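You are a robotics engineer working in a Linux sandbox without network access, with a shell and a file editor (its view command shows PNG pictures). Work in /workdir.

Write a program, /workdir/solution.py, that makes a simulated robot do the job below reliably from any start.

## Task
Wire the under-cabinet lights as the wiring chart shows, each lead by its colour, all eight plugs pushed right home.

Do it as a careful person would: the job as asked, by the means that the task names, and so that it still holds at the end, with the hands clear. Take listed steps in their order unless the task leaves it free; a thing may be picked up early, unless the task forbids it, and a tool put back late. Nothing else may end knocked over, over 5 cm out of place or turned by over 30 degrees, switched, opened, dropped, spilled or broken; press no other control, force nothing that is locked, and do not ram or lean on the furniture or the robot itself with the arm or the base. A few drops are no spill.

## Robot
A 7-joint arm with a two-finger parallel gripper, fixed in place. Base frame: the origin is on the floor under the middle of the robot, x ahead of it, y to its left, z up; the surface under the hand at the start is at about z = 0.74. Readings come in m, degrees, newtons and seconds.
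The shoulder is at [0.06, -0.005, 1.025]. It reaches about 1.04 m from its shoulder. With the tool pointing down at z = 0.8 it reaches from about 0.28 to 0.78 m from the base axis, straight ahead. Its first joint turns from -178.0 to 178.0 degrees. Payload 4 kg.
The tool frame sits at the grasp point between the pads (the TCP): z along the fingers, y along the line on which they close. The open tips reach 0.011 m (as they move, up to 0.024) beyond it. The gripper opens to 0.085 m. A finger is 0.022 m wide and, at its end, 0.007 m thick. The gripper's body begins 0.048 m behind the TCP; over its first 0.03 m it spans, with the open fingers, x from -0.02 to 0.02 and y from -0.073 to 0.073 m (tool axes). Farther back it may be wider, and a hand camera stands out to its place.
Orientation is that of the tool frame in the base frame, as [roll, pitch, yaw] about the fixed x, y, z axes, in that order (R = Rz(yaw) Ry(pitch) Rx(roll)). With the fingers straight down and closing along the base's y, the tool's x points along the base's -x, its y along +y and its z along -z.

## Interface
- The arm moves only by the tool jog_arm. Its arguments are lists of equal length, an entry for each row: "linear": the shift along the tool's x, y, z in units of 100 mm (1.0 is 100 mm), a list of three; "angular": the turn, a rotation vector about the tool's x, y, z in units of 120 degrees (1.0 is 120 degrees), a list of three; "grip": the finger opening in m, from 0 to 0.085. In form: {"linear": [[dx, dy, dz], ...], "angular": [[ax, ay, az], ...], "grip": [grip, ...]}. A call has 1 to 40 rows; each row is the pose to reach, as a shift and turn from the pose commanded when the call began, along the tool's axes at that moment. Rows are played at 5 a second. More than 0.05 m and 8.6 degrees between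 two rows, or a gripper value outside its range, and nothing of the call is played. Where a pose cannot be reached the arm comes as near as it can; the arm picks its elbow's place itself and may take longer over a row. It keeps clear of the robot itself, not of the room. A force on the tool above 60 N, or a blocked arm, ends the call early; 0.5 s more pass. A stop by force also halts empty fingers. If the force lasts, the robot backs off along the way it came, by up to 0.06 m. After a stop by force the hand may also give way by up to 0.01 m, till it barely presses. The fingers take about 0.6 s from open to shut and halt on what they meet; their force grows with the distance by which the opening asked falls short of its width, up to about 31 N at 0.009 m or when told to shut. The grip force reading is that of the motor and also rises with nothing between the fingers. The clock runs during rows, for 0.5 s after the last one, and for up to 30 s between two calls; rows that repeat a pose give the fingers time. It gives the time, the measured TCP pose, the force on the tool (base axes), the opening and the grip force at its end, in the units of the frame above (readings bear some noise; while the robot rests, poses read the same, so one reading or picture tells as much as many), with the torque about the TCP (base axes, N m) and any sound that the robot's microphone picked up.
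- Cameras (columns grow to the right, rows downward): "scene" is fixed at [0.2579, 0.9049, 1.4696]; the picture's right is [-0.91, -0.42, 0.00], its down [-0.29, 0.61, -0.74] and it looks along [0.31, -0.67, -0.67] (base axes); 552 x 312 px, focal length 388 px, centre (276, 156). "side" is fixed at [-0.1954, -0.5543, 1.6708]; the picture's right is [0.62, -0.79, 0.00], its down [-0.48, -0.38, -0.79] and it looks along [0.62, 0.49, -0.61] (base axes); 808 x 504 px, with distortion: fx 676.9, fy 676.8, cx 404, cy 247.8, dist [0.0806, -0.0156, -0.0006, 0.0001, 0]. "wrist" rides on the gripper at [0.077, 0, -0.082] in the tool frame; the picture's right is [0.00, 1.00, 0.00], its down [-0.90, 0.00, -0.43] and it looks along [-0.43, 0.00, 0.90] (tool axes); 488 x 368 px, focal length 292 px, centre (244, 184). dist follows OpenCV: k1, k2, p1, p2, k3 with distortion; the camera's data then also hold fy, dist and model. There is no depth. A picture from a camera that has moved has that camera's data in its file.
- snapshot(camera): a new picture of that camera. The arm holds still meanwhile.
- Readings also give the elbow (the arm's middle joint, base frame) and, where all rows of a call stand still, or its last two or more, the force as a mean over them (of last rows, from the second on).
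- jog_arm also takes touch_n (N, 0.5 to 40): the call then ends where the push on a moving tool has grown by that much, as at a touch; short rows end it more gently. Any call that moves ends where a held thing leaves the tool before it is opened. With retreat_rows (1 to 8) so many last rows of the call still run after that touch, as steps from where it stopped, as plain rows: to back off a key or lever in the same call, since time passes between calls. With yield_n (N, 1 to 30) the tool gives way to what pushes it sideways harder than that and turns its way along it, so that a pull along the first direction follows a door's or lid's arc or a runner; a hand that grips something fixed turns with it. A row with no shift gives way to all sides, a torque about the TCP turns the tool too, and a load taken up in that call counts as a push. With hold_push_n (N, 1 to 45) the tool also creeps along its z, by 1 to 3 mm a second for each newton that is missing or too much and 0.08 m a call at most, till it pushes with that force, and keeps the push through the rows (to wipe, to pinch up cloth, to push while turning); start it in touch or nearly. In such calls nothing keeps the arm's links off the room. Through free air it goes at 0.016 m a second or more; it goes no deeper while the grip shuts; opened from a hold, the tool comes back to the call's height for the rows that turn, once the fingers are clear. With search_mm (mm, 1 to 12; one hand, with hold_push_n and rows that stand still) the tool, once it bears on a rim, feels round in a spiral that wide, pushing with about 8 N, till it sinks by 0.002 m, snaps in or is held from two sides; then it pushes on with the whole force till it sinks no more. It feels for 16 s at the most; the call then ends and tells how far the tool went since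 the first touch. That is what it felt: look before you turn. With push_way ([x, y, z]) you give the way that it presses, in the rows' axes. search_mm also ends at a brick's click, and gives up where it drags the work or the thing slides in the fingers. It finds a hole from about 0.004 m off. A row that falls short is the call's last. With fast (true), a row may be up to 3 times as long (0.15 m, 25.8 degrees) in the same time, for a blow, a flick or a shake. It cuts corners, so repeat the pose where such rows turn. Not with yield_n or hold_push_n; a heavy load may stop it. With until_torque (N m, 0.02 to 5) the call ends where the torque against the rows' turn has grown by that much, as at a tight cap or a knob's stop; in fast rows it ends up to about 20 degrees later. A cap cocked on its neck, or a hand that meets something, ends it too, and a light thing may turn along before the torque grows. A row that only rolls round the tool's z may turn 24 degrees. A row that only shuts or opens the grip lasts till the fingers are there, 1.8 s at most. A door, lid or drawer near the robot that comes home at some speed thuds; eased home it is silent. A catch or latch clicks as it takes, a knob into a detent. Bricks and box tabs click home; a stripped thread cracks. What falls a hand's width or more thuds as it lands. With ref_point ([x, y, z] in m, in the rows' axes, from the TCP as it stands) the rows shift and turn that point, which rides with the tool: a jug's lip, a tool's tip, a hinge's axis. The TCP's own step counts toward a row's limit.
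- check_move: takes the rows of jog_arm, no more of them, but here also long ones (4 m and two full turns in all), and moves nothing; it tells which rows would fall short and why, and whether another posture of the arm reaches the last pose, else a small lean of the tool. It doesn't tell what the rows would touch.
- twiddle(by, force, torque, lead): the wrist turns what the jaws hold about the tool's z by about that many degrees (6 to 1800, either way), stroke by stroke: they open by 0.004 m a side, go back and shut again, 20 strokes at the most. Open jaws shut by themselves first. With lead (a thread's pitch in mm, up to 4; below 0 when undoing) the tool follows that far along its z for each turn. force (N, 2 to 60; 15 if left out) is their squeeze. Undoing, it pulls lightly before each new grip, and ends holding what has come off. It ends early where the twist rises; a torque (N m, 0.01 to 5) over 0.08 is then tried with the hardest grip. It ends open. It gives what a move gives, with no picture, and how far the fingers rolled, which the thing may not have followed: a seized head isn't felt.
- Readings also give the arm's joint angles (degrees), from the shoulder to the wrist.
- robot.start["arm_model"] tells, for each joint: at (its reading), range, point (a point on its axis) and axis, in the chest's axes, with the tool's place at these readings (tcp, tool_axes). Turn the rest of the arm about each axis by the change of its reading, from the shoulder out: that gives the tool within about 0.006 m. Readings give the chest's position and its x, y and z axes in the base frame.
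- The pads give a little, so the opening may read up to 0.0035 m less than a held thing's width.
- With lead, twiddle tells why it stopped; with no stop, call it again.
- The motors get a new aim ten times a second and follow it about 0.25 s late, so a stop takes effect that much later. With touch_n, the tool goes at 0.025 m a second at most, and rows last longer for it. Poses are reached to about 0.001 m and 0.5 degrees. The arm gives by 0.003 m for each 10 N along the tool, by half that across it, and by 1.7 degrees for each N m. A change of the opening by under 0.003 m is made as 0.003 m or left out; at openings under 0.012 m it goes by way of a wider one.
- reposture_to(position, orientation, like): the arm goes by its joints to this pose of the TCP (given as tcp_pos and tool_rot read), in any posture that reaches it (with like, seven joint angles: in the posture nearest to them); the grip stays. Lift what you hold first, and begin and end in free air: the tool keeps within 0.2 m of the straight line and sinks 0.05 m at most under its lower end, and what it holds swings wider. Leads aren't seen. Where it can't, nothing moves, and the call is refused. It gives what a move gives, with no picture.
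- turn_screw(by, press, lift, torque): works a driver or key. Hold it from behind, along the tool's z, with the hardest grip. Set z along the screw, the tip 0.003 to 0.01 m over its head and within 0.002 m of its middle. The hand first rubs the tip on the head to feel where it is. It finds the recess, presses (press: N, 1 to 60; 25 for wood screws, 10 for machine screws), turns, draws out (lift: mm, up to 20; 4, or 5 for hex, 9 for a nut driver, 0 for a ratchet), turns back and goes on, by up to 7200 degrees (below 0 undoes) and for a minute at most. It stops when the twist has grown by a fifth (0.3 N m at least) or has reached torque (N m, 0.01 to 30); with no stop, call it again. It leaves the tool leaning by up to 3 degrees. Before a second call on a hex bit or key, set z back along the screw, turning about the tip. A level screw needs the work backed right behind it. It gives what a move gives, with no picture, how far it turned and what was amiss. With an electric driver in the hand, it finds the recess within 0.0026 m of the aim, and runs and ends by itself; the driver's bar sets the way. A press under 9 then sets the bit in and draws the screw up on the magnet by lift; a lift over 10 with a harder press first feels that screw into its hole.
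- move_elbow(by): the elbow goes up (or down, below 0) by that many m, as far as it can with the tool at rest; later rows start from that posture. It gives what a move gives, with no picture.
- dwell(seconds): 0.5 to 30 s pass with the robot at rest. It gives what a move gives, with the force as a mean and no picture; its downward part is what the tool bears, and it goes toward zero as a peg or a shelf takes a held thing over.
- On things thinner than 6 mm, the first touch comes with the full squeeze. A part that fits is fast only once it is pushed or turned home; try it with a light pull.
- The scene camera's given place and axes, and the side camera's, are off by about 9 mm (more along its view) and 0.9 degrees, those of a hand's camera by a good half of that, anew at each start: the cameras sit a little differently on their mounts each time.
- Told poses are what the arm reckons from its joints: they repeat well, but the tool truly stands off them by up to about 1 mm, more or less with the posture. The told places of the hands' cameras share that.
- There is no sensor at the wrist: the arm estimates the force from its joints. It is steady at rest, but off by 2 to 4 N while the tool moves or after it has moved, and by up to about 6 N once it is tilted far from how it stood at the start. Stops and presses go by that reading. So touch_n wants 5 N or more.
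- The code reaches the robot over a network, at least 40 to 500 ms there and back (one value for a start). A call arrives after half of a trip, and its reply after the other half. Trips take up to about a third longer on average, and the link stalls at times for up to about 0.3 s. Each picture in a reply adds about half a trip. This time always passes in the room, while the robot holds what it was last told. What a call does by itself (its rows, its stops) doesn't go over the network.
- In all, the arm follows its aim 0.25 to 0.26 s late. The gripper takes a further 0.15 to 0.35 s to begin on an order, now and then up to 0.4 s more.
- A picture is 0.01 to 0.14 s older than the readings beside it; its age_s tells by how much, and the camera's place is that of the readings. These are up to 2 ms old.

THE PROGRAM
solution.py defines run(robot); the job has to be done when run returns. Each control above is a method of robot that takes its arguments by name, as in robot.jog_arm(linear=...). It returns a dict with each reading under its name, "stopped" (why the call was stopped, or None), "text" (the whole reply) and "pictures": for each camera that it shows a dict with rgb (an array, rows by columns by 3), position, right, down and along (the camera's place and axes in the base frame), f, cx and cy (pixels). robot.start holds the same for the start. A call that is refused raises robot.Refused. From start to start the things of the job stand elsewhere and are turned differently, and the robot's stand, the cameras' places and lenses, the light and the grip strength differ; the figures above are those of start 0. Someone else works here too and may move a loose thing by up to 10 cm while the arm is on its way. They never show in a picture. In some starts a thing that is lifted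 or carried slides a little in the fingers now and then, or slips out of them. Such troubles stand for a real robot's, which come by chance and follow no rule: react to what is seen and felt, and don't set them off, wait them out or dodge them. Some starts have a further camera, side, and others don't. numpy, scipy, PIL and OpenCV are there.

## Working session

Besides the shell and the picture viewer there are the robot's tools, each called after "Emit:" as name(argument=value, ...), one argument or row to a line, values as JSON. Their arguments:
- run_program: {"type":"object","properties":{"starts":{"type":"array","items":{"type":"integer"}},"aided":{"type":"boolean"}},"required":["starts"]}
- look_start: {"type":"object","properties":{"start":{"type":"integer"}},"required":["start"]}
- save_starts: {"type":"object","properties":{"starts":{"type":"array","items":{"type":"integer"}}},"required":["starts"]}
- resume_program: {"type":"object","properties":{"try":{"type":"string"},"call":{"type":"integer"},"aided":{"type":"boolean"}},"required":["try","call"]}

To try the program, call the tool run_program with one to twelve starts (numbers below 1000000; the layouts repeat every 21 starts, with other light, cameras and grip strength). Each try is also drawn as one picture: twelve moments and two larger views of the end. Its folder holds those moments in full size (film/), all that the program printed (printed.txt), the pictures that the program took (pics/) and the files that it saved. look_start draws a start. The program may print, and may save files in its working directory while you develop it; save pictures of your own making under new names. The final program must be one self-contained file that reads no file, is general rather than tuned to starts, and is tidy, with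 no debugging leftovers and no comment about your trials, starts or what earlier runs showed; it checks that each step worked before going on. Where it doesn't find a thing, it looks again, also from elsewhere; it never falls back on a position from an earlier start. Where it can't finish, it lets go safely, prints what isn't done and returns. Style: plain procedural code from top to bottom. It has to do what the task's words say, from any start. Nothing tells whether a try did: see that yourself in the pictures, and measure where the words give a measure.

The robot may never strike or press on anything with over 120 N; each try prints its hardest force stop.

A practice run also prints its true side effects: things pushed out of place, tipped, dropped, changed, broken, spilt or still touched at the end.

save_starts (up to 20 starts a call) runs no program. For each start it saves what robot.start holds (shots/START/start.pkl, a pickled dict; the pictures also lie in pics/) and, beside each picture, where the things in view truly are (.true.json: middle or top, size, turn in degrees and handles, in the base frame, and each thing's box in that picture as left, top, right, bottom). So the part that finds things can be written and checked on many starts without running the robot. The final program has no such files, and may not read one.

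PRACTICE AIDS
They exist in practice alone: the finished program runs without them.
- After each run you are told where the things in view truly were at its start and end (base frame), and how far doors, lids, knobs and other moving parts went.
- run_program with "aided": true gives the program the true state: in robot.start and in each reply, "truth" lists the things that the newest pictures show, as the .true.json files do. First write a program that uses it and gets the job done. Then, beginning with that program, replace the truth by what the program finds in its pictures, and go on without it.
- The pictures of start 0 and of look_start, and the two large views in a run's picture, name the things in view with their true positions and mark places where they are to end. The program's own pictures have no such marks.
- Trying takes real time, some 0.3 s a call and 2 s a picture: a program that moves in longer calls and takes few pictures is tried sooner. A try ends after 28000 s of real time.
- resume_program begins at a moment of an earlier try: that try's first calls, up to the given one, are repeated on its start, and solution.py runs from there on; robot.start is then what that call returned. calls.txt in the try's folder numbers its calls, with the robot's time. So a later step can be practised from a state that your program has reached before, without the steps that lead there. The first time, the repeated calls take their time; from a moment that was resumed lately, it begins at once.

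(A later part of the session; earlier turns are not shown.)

View /workdir/v/scene0.png

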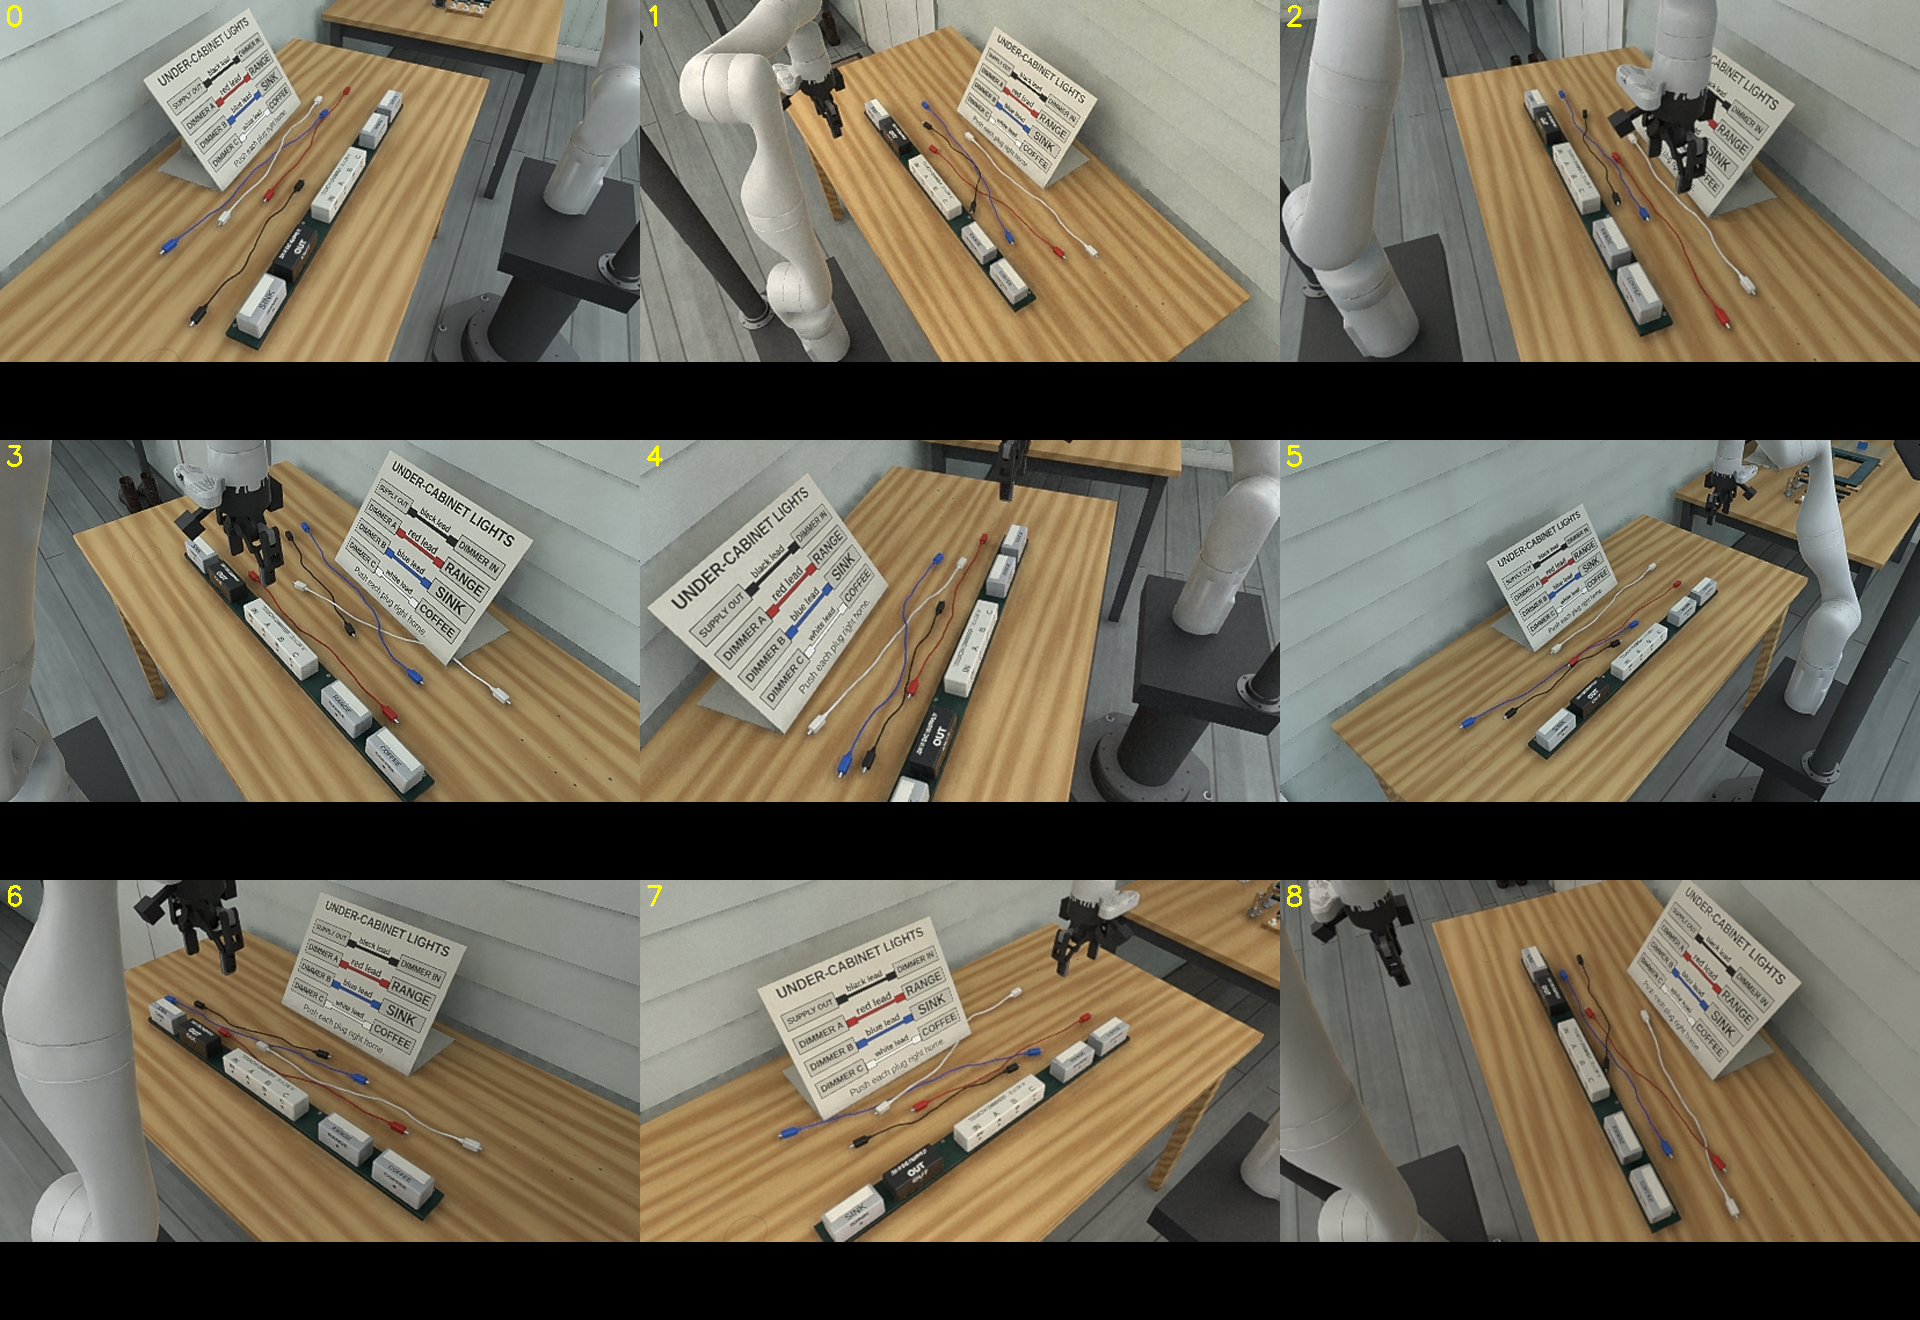

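View /workdir/v/wrist0.png

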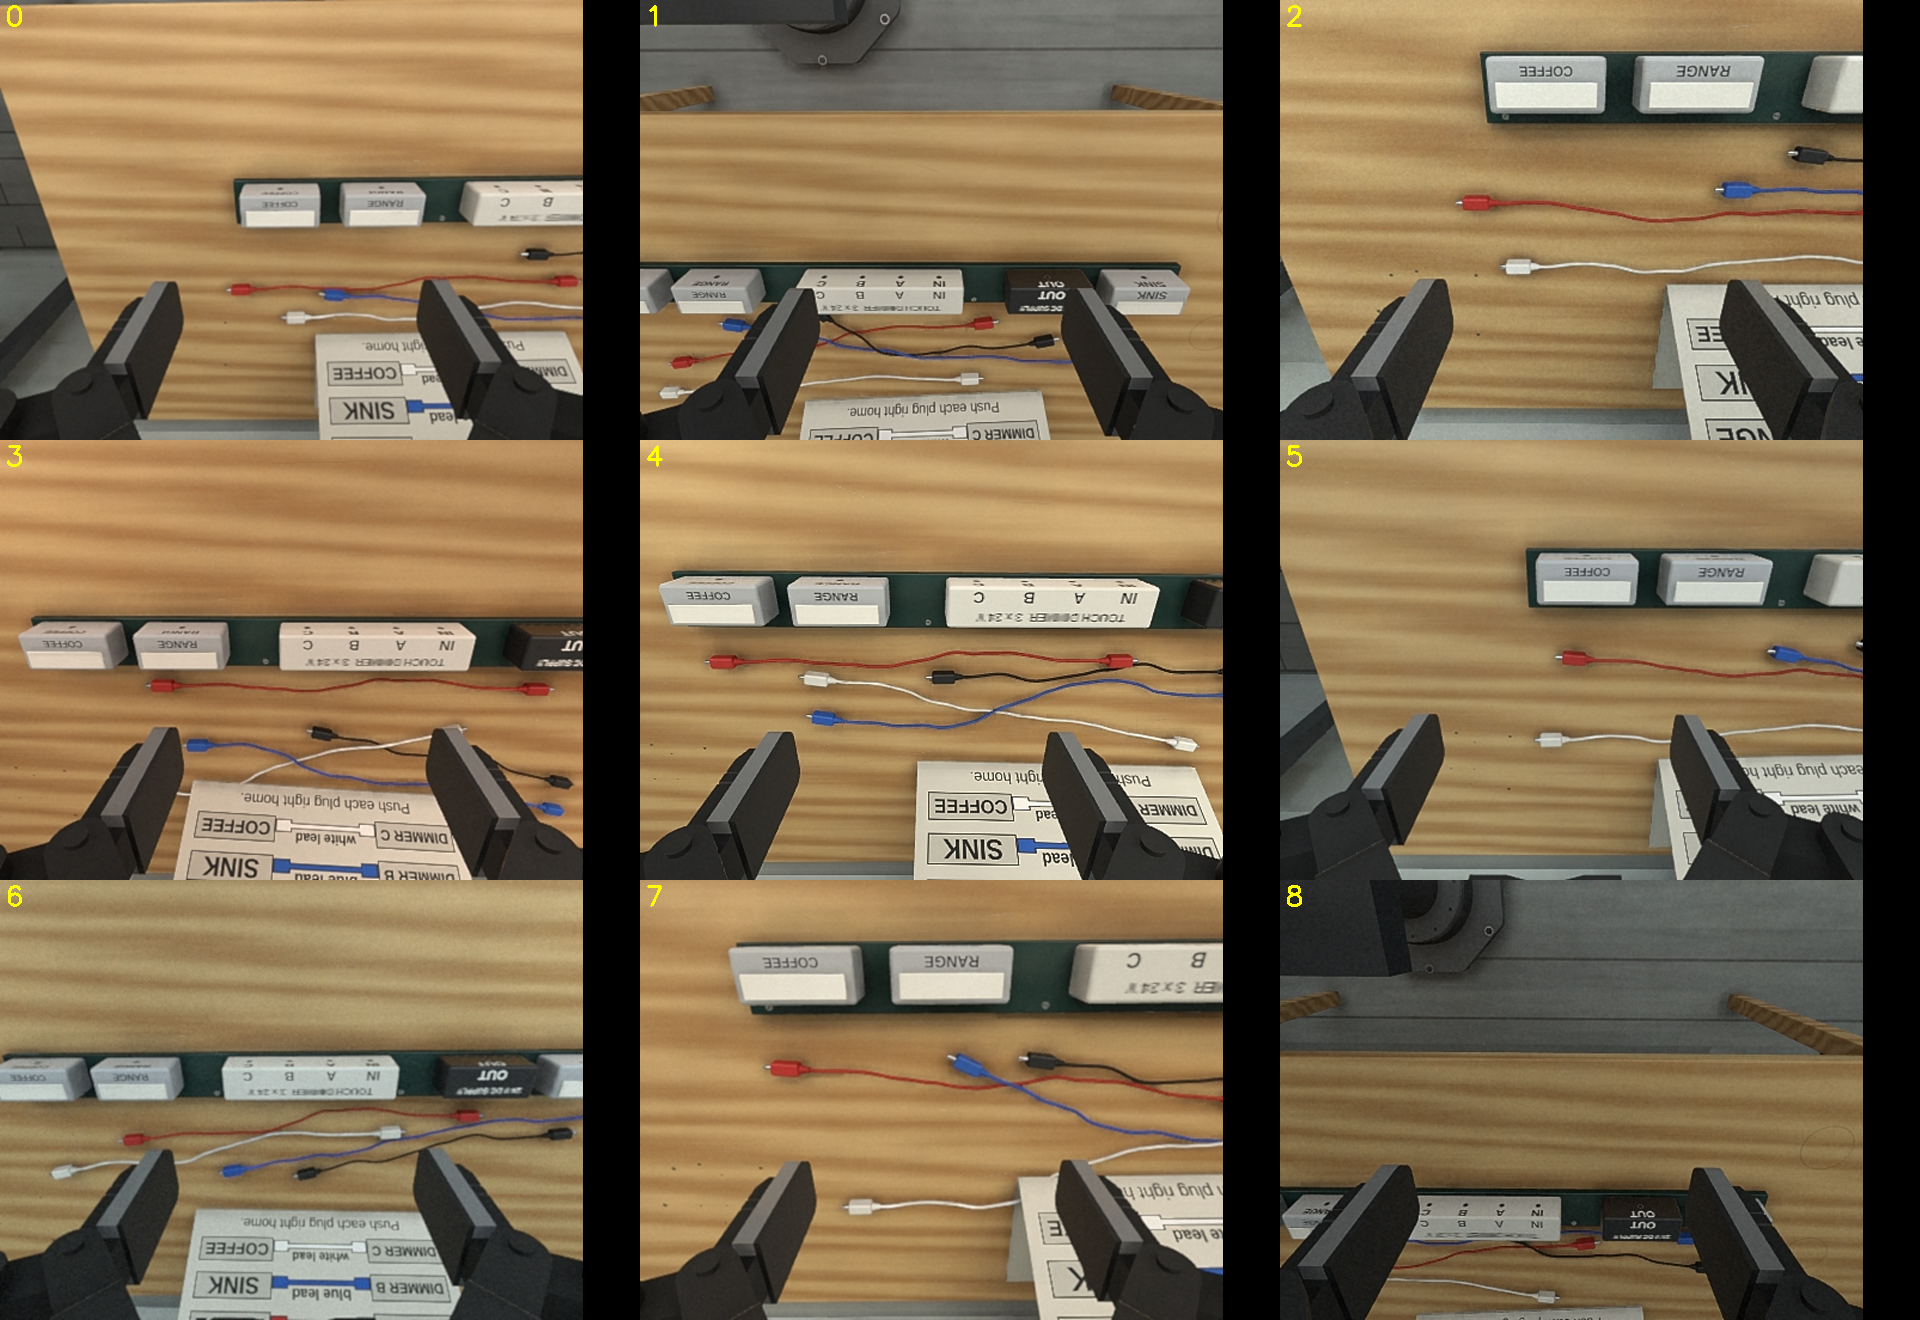

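View /workdir/v/side0.png

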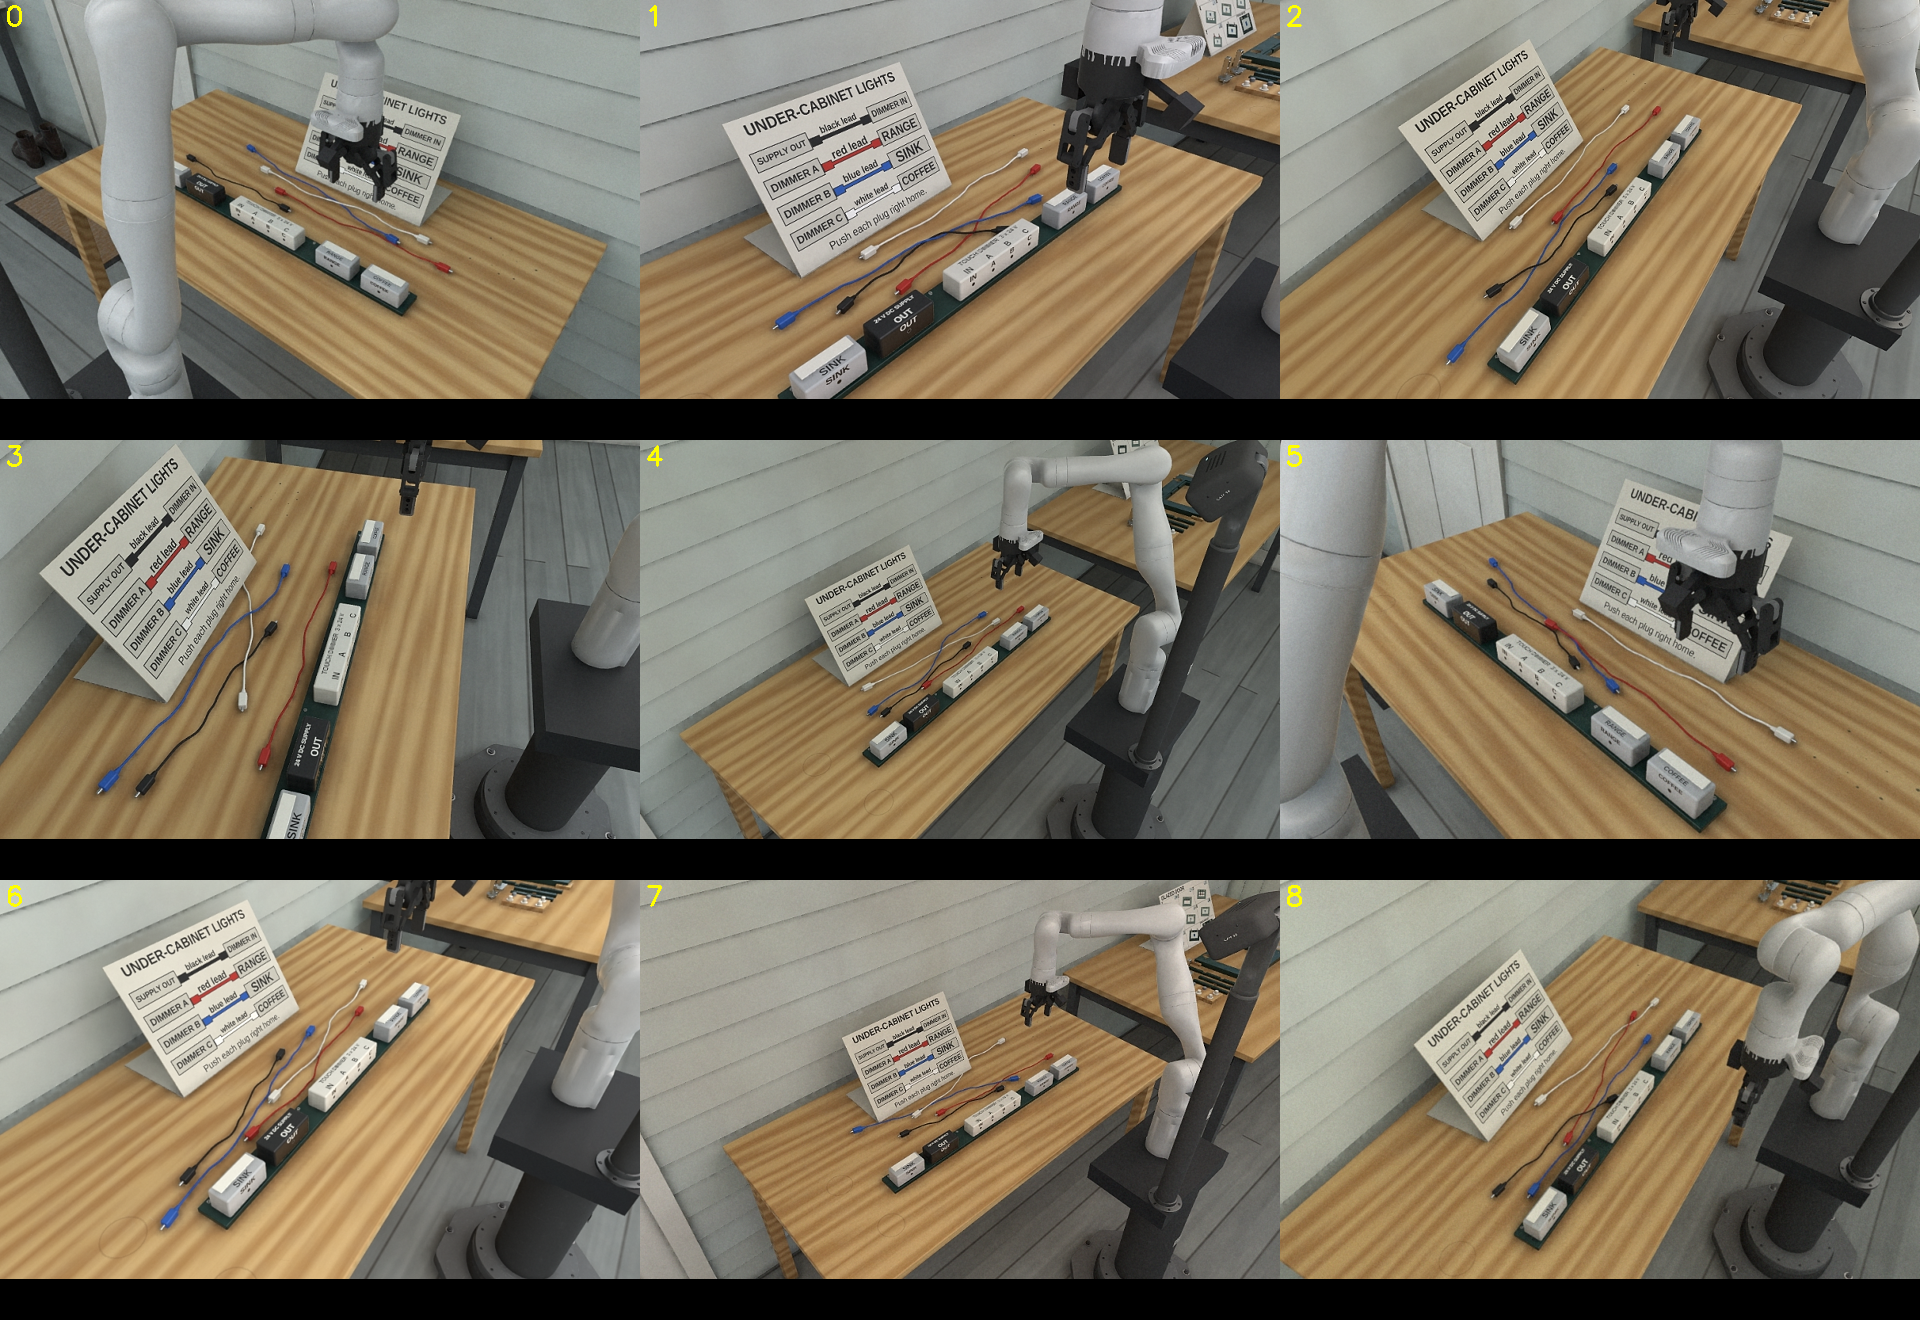

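```bash
cd /workdir; cat > tools/top.py <<'E'
import pickle,cv2,numpy as np,sys,json
def load(s): return pickle.load(open(f'shots/{s}/start.pkl','rb'))
def proj(p,P):
    d=P-p['position']; z=d@p['along']; x=d@p['right']/z; y=d@p['down']/z
    if 'dist' in p:
        k=p['dist']; r2=x*x+y*y; f=1+k[0]*r2+k[1]*r2*r2; x,y=x*f,y*f
    return x*p['f']+p['cx'],y*p['f']+p['cy']
ims=[]
for s in range(9,24):
    d=load(s); p=d['pictures']['side']
    im=p['rgb'][:,:,::-1].copy()
    im=cv2.resize(im,(600,374),interpolation=cv2.INTER_AREA)
    cv2.putText(im,str(s),(5,25),0,0.9,(0,255,255),2); ims.append(im)
cv2.imwrite('v/a.png',np.vstack([np.hstack(ims[i:i+3]) for i in range(0,15,3)]))
for s in range(0,24):
    th={}
    for c in ['scene','side','wrist']:
        for t in json.load(open(f'shots/{s}/pics/000_{c}.true.json'))['things']:
            if 'plug' in t['name']: th[(t['name'],tuple(t['centre']))]=t
            elif 'lead' not in t['name']: print(t)
    print(s,' '.join(f"{k[0][:3]}({k[1][0]:.3f},{k[1][1]:.3f},{k[1][2]*1000-740:.0f})" for k in sorted(th)))
E
python3 tools/top.py
```

```text
0 bla(0.638,0.224,7) bla(0.647,0.609,7) blu(0.710,-0.076,10) blu(0.799,0.502,7) red(0.687,0.282,7) red(0.699,-0.223,7) whi(0.740,0.387,7) whi(0.757,-0.136,7)
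1 bla(0.555,0.146,8) bla(0.611,0.497,7) blu(0.580,0.008,7) blu(0.654,0.586,7) red(0.575,0.398,7) red(0.660,-0.099,7) whi(0.697,0.382,7) whi(0.734,-0.142,7)
2 bla(0.566,0.168,7) bla(0.624,0.545,7) blu(0.596,0.683,7) blu(0.605,0.099,7) red(0.620,-0.191,7) red(0.629,0.314,7) whi(0.704,0.376,7) whi(0.706,-0.150,7)
3 bla(0.693,0.097,7) bla(0.785,0.472,7) blu(0.716,-0.086,7) blu(0.844,0.479,7) red(0.613,-0.121,7) red(0.617,0.384,7) whi(0.690,0.283,7) whi(0.817,-0.221,7)
4 bla(0.591,0.526,7) bla(0.601,0.140,7) blu(0.626,0.546,7) blu(0.666,-0.024,7) red(0.577,0.366,7) red(0.580,-0.140,7) whi(0.604,-0.025,7) whi(0.710,0.491,7)
5 bla(0.583,0.150,7) bla(0.635,0.530,7) blu(0.591,0.045,7) blu(0.699,0.620,7) red(0.597,-0.216,7) red(0.631,0.288,9) whi(0.707,0.277,7) whi(0.724,-0.248,7)
6 bla(0.597,0.627,7) bla(0.669,0.249,7) blu(0.560,0.706,7) blu(0.663,0.130,7) red(0.565,0.483,7) red(0.604,-0.017,7) whi(0.593,0.373,7) whi(0.665,-0.145,7)
7 bla(0.583,0.174,7) bla(0.635,0.556,7) blu(0.587,0.097,8) blu(0.750,0.657,7) red(0.589,-0.097,7) red(0.631,0.407,7) whi(0.679,0.472,8) whi(0.781,-0.035,7)
8 bla(0.546,0.279,8) bla(0.627,0.652,7) blu(0.560,0.610,7) blu(0.577,0.025,7) red(0.573,0.449,7) red(0.663,-0.048,7) whi(0.637,-0.139,7) whi(0.705,0.382,7)
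9 bla(0.577,0.204,7) bla(0.627,0.586,7) blu(0.587,0.099,7) blu(0.700,0.671,7) red(0.625,0.456,7) red(0.669,-0.046,7) whi(0.677,-0.165,7) whi(0.716,0.359,7)
10 bla(0.602,0.122,8) bla(0.709,0.492,7) blu(0.678,0.023,7) blu(0.773,0.600,7) red(0.603,-0.032,7) red(0.630,0.472,7) whi(0.562,0.304,7) whi(0.574,-0.222,7)
11 bla(0.561,0.555,7) bla(0.600,0.172,7) blu(0.596,-0.024,8) blu(0.673,0.556,7) red(0.579,0.300,7) red(0.639,-0.202,7) whi(0.660,-0.110,7) whi(0.708,0.414,7)
12 bla(0.630,0.542,7) bla(0.648,0.157,7) blu(0.673,0.048,8) blu(0.697,0.633,7) red(0.571,0.335,7) red(0.630,-0.167,7) whi(0.673,0.384,7) whi(0.676,-0.142,7)
13 bla(0.602,0.602,7) bla(0.637,0.219,8) blu(0.637,0.707,7) blu(0.673,0.124,8) red(0.632,-0.103,7) red(0.735,0.353,8) whi(0.617,0.467,7) whi(0.701,-0.048,7)
14 bla(0.617,0.564,7) bla(0.667,0.189,10) blu(0.654,0.616,7) blu(0.680,0.031,7) red(0.597,-0.064,7) red(0.628,0.438,7) whi(0.562,0.372,7) whi(0.646,-0.144,7)
15 bla(0.636,0.092,7) bla(0.680,0.475,7) blu(0.698,0.545,7) blu(0.740,-0.037,7) red(0.620,-0.305,7) red(0.628,0.200,7) whi(0.750,-0.150,7) whi(0.753,0.376,7)
16 bla(0.584,0.531,7) bla(0.602,0.146,7) blu(0.674,0.509,7) blu(0.760,-0.068,7) red(0.617,0.428,7) red(0.633,-0.077,7) whi(0.670,-0.088,7) whi(0.711,0.434,7)
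{'name': 'wiring chart', 'centre': [0.842, 0.168, 0.873], 'size': [0.42, 0.193, 0.265], 'yaw': -93.0, 'tilt': 0, 'foot_top_z': [0.74, 1.005], 'box': [311, 5, 462, 192]}
{'name': 'wiring chart', 'centre': [0.842, 0.168, 0.873], 'size': [0.42, 0.193, 0.265], 'yaw': -93.0, 'tilt': 0, 'foot_top_z': [0.74, 1.005], 'box': [337, 97, 527, 281]}
{'name': 'wiring chart', 'centre': [0.842, 0.168, 0.873], 'size': [0.42, 0.193, 0.265], 'yaw': -93.0, 'tilt': 0, 'foot_top_z': [0.74, 1.005], 'box': [18, 285, 310, 368]}
17 bla(0.564,0.070,8) bla(0.603,0.453,7) blu(0.610,-0.040,8) blu(0.651,0.542,7) red(0.573,0.277,7) red(0.657,-0.220,7) whi(0.707,0.315,7) whi(0.725,-0.210,7)
18 bla(0.654,0.114,7) bla(0.753,0.485,7) blu(0.690,0.656,7) blu(0.720,0.073,7) red(0.612,0.493,7) red(0.625,0.002,9) whi(0.639,0.302,7) whi(0.670,-0.214,7)
19 bla(0.604,0.612,7) bla(0.649,0.229,7) blu(0.656,0.044,8) blu(0.763,0.612,7) red(0.570,0.366,7) red(0.635,-0.135,7) whi(0.679,0.412,7) whi(0.683,-0.112,7)
20 bla(0.638,0.370,7) bla(0.661,-0.014,9) blu(0.727,-0.101,7) blu(0.732,0.485,7) red(0.654,-0.279,7) red(0.692,0.224,7) whi(0.632,-0.191,7) whi(0.681,0.332,7)
21 bla(0.638,0.224,7) bla(0.647,0.609,7) blu(0.710,-0.076,10) blu(0.799,0.502,7) red(0.687,0.282,7) red(0.699,-0.223,7) whi(0.740,0.387,7) whi(0.757,-0.136,7)
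22 bla(0.555,0.146,8) bla(0.611,0.497,7) blu(0.580,0.008,7) blu(0.654,0.586,7) red(0.575,0.398,7) red(0.660,-0.099,7) whi(0.697,0.382,7) whi(0.734,-0.142,7)
23 bla(0.566,0.168,7) bla(0.624,0.545,7) blu(0.596,0.683,7) blu(0.605,0.099,7) red(0.620,-0.191,7) red(0.629,0.314,7) whi(0.704,0.376,7) whi(0.706,-0.150,7)
```

View /workdir/v/a.png

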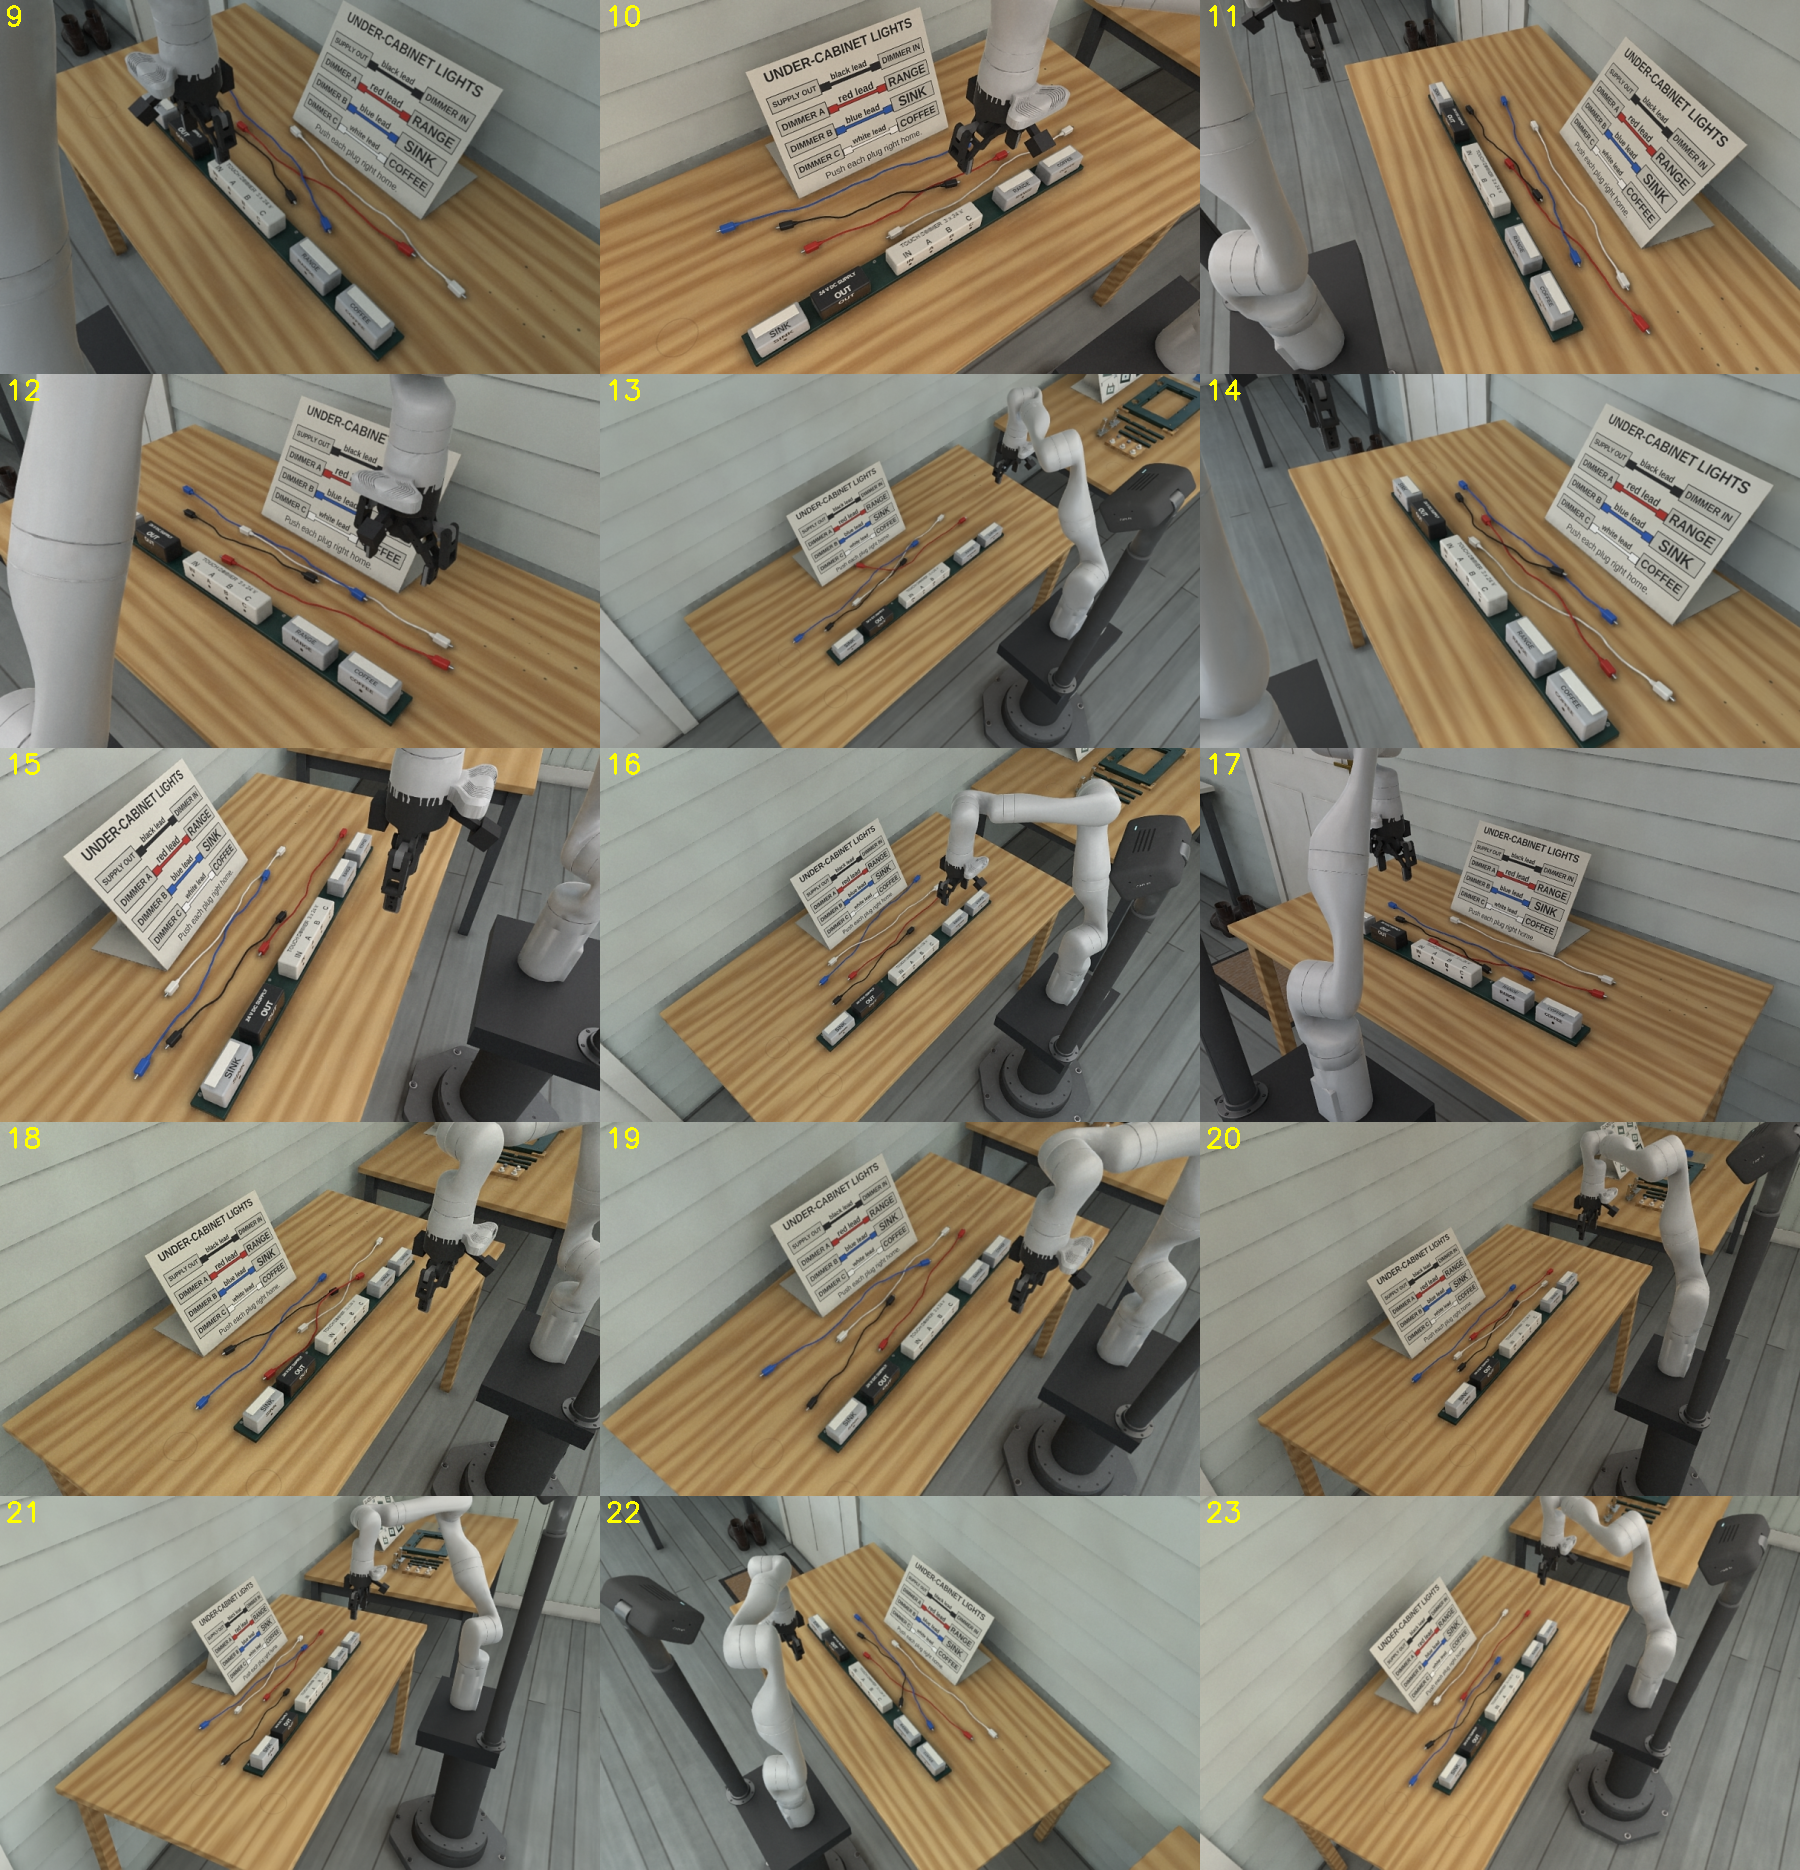

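```bash
cd /workdir; mkdir -p exp; cat > exp/base.py <<'E'
import numpy as np, cv2, pickle
from scipy.spatial.transform import Rotation as Rot
class S: pass
def pose_of(r):
    return np.array(r['tcp_pos'],float), Rot.from_euler('xyz', r['tool_rot'], degrees=True).as_matrix()
def orient(yaw=0., pitch=0.):
    return Rot.from_euler('z',yaw,degrees=True).as_matrix()@Rot.from_euler('y',-pitch,degrees=True).as_matrix()@np.diag([-1.,1,-1])
def init(robot):
    S.robot=robot; S.p,S.R=pose_of(robot.start); S.g=0.085; S.last=robot.start; S.log=[]
def rows(path):
    return dict(linear=[(S.R.T@(p-S.p)/0.1).tolist() for p,R,g in path],
      angular=[(Rot.from_matrix(S.R.T@R).as_rotvec(degrees=True)/120).tolist() for p,R,g in path],grip=[float(g) for p,R,g in path])
def move(p=None,R=None,g=None,step=0.04,astep=8,hold=0,verbose=False,**kw):
    p=S.p if p is None else np.array(p,float); R=S.R if R is None else R; g=S.g if g is None else g
    rv=Rot.from_matrix(S.R.T@R).as_rotvec()
    n=int(max(1,np.ceil(np.linalg.norm(p-S.p)/step),np.ceil(np.degrees(np.linalg.norm(rv))/astep)))
    path=[(S.p+(p-S.p)*k/n,S.R@Rot.from_rotvec(rv*k/n).as_matrix(),g) for k in range(1,n+1)]+[(p,R,g)]*hold
    while path:
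        part,path=path[:40],path[40:]
        r=S.robot.jog_arm(**rows(part),**kw); S.last=r
        S.p,S.R,S.g=part[-1]
        pm,Rm=pose_of(r)
        print('move',np.round(S.p,4),'err',np.round((pm-S.p)*1000,1),np.round(Rot.from_matrix(Rm@S.R.T).as_rotvec(degrees=True),2),'F',r['force'],'open',r['opening'],r['grip_force'],'stop',r['stopped'],'t',r['clock'],list(r.get('pictures',{})))
        if verbose: print(r['text'])
        if r['stopped']:
            S.p,S.R=pm,Rm; break
    return r
def snap(cam='wrist',tag=''):
    r=S.robot.snapshot(camera=cam); S.log.append((tag,r)); return r
def save():
    pickle.dump(S.log,open('log.pkl','wb'))
E
cat > exp/e1.py <<'E'
def run(robot):
    init(robot)
    print([a for a in dir(robot) if not a.startswith('_')])
    r=move([0.45,0.2,1.0],orient(0),verbose=True)
    r=snap(); print(r['text']); print(r.keys())
    for y in (-0.1,0.02,0.2,0.38,0.5):
        move([0.42,y,0.83],orient(0,15)); snap()
    move([0.45,0.2,0.79],orient(0,0)); snap()
    move([0.45,0.2,0.95],orient(0,0))
    move([0.58,0.008,0.85],orient(-90,0),g=0.04); snap()
    move([0.58,0.008,0.79],orient(-90,0),g=0.04); snap()
    move([0.58,0.008,0.85],orient(-90,0),g=0.04)
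    move([0.58,0.008,0.82],orient(0,0),g=0.085); snap()
    move([0.58,0.008,0.9],orient(0,0),g=0.0,hold=3); snap(); snap('side'); snap('scene')
    save()
E
cat exp/base.py exp/e1.py > solution.py
```

```text
(no output)
```

Emit:
run_program(
  starts=[1],
)

```text
start 1: the program ran to its end; ended at 29 s after 26 calls; force stops 0; side effects: none; picture: runs/003_start1/film.png
truly, at the start (base frame, m): black lead middle [0.626, 0.31, 0.744]; black plug middle [0.611, 0.497, 0.747], turned -89.0 degrees; black plug middle [0.555, 0.146, 0.748], turned -135.0 degrees; red lead middle [0.617, 0.15, 0.743]; red plug middle [0.575, 0.398, 0.747], turned 114.0 degrees; red plug middle [0.66, -0.099, 0.747], turned -101.0 degrees; blue lead middle [0.636, 0.295, 0.744]; blue plug middle [0.654, 0.586, 0.747], turned -29.0 degrees; blue plug middle [0.58, 0.008, 0.747], turned -123.0 degrees; white lead middle [0.716, 0.12, 0.743]; white plug middle [0.697, 0.382, 0.747], turned -82.0 degrees; white plug middle [0.734, -0.142, 0.747], turned -88.0 degrees
truly, at the end (base frame, m): black lead middle [0.626, 0.31, 0.744]; black plug middle [0.611, 0.497, 0.747], turned -89.0 degrees; black plug middle [0.555, 0.146, 0.748], turned -135.0 degrees; red lead middle [0.617, 0.15, 0.743]; red plug middle [0.575, 0.398, 0.747], turned 114.0 degrees; red plug middle [0.66, -0.099, 0.747], turned -101.0 degrees; blue lead middle [0.636, 0.295, 0.744]; blue plug middle [0.654, 0.586, 0.747], turned -29.0 degrees; blue plug middle [0.58, 0.008, 0.747], turned -123.0 degrees; white lead middle [0.716, 0.12, 0.743]; white plug middle [0.697, 0.382, 0.747], turned -82.0 degrees; white plug middle [0.734, -0.142, 0.747], turned -88.0 degrees; wiring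 chart middle [0.841, 0.306, 0.873], turned -86.0 degrees
['Refused', 'start']
move [0.45 0.2  1.  ] err [-0.2  0.5  0.5] [-0.   0.  -0.1] F [1.1, -0.9, -0.8] open 0.0852 0.1 stop None t 2.5 []
clock: 2.5
tcp_pos: [0.4498, 0.2005, 1.0005]
tool_rot: [-180.0, 0.0, 179.9]
force: [1.1, -0.9, -0.8]
moment: [-0.06, -0.04, -0.16]
opening: 0.0852
grip_force: 0.1
joint angles: [31.5, 19.9, 6.2, 90.7, -2.2, 69.5, 155.0]
elbow: [0.1848, 0.0709, 1.42]
joints allow a turn about the tool's z of: [360.0, -20.0]
chest position: [0.0001, -0.0, 1.0247]
chest axes: [[1.0, 0.0, 0.0], [0.0, 1.0, 0.0], [0.0, 0.0, 1.0]]
taken
dict_keys(['stopped', 'text', 'taken', 'pictures'])
move [ 0.42 -0.1   0.83] err [ 0.  -0.4  0.7] [0.1  0.2  0.23] F [0.1, -1.5, -0.2] open 0.0852 0.2 stop None t 6.0 []
move [0.42 0.02 0.83] err [0.7 0.4 0.7] [-0.   0.2  0.2] F [-0.8, -0.7, -0.1] open 0.0852 0.1 stop None t 7.7 []
move [0.42 0.2  0.83] err [-0.2  0.2 -0.3] [0.1  0.   0.13] F [-0.7, -1.2, -1.8] open 0.0852 0.2 stop None t 9.6 []
move [0.42 0.38 0.83] err [-0.3  0.2 -0.2] [-0.1   0.   -0.03] F [0.2, -1.4, -0.2] open 0.0852 0.0 stop None t 11.3 []
move [0.42 0.5  0.83] err [ 0.6 -0.6  0.3] [ 0.19 -0.1   0.15] F [-0.2, -0.2, -0.9] open 0.0852 0.1 stop None t 13.4 []
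move [0.45 0.2  0.79] err [ 0.3 -0.6  0. ] [ 0.1 -0.1  0. ] F [0.2, 0.1, -0.5] open 0.0852 0.1 stop None t 16.4 []
move [0.45 0.2  0.95] err [-0.3  0.2  0.7] [ 0.2 -0.2  0. ] F [-0.2, -0.9, -0.9] open 0.0852 0.2 stop None t 18.1 []
move [0.58  0.008 0.85 ] err [ 0.1 -0.4 -0.4] [ 0.   0.3 -0.1] F [0.0, -0.4, -0.7] open 0.0396 0.2 stop None t 21.2 []
move [0.58  0.008 0.79 ] err [ 0.6 -0.2 -0.3] [-0.  0. -0.] F [-0.8, -1.5, -0.5] open 0.0396 0.0 stop None t 22.3 []
move [0.58  0.008 0.85 ] err [-0.5  0.   0.6] [ 0.1 -0.2 -0. ] F [1.5, -1.3, -0.5] open 0.0396 0.0 stop None t 23.4 []
move [0.58  0.008 0.82 ] err [0.2 0.5 0.1] [ 0.2 -0.  -0. ] F [0.0, -0.5, 0.1] open 0.0852 0.1 stop None t 26.4 []
move [0.58  0.008 0.9  ] err [0. 0. 0.] [-0.  -0.2 -0. ] F [-0.9, -1.0, -0.9] open 0.0 28.6 stop None t 28.4 []
```

```bash
cd /workdir; ls -R runs/003_start1 | head -60; cat runs/003_start1/calls.txt | head; ls; cat > tools/grid.py <<'E'
import cv2,numpy as np,sys,glob
def grid(ims,cols,out,sc=1.0,labels=None):
    ims=[cv2.resize(i,None,fx=sc,fy=sc,interpolation=cv2.INTER_CUBIC if sc>1 else cv2.INTER_AREA) for i in ims]
    h=max(i.shape[0] for i in ims); w=max(i.shape[1] for i in ims)
    rows=(len(ims)+cols-1)//cols
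    o=np.zeros((h*rows,w*cols,3),np.uint8)
    for k,i in enumerate(ims):
        o[k//cols*h:k//cols*h+i.shape[0],k%cols*w:k%cols*w+i.shape[1]]=i
        cv2.putText(o,str(labels[k] if labels else k),(k%cols*w+4,k//cols*h+18),0,0.6,(0,255,255),2)
    cv2.imwrite(out,o)
if __name__=='__main__':
    cols=int(sys.argv[1]); sc=float(sys.argv[2]); fs=sys.argv[3:]
    grid([cv2.imread(f) for f in fs],cols,'/workdir/v/a.png',sc,[f.split('/')[-1][:-4] for f in fs])
E
python3 tools/grid.py 3 1.3 $(ls runs/003_start1/pics/*wrist.png | tail -n 10 | head -9)
```

```text
runs/003_start1:
calls.txt
film
film.png
log.pkl
pics
printed.txt
solution.py

runs/003_start1/film:
00_0s.png
01_6s.png
02_6s.png
03_11s.png
04_16s.png
05_16s.png
06_22s.png
07_22s.png
08_28s.png
09_29s.png
10_29s.png
11_29s.png

runs/003_start1/pics:
000_scene.json
000_scene.png
000_side.json
000_side.png
000_wrist.json
000_wrist.png
002_wrist.json
002_wrist.png
005_wrist.json
005_wrist.png
007_wrist.json
007_wrist.png
009_wrist.json
009_wrist.png
012_wrist.json
012_wrist.png
014_wrist.json
014_wrist.png
017_wrist.json
017_wrist.png
020_wrist.json
020_wrist.png
023_wrist.json
023_wrist.png
026_wrist.json
026_wrist.png
029_wrist.json
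029_wrist.png
030_side.json
030_side.png
031_scene.json
031_scene.png
1 2.5 s jog_arm
2 2.6 s snapshot
3 6.0 s jog_arm
4 6.1 s snapshot
5 7.7 s jog_arm
6 7.7 s snapshot
7 9.6 s jog_arm
8 9.7 s snapshot
9 11.3 s jog_arm
10 11.4 s snapshot
exp
pics
runs
shots
solution.py
start0
tools
v
```

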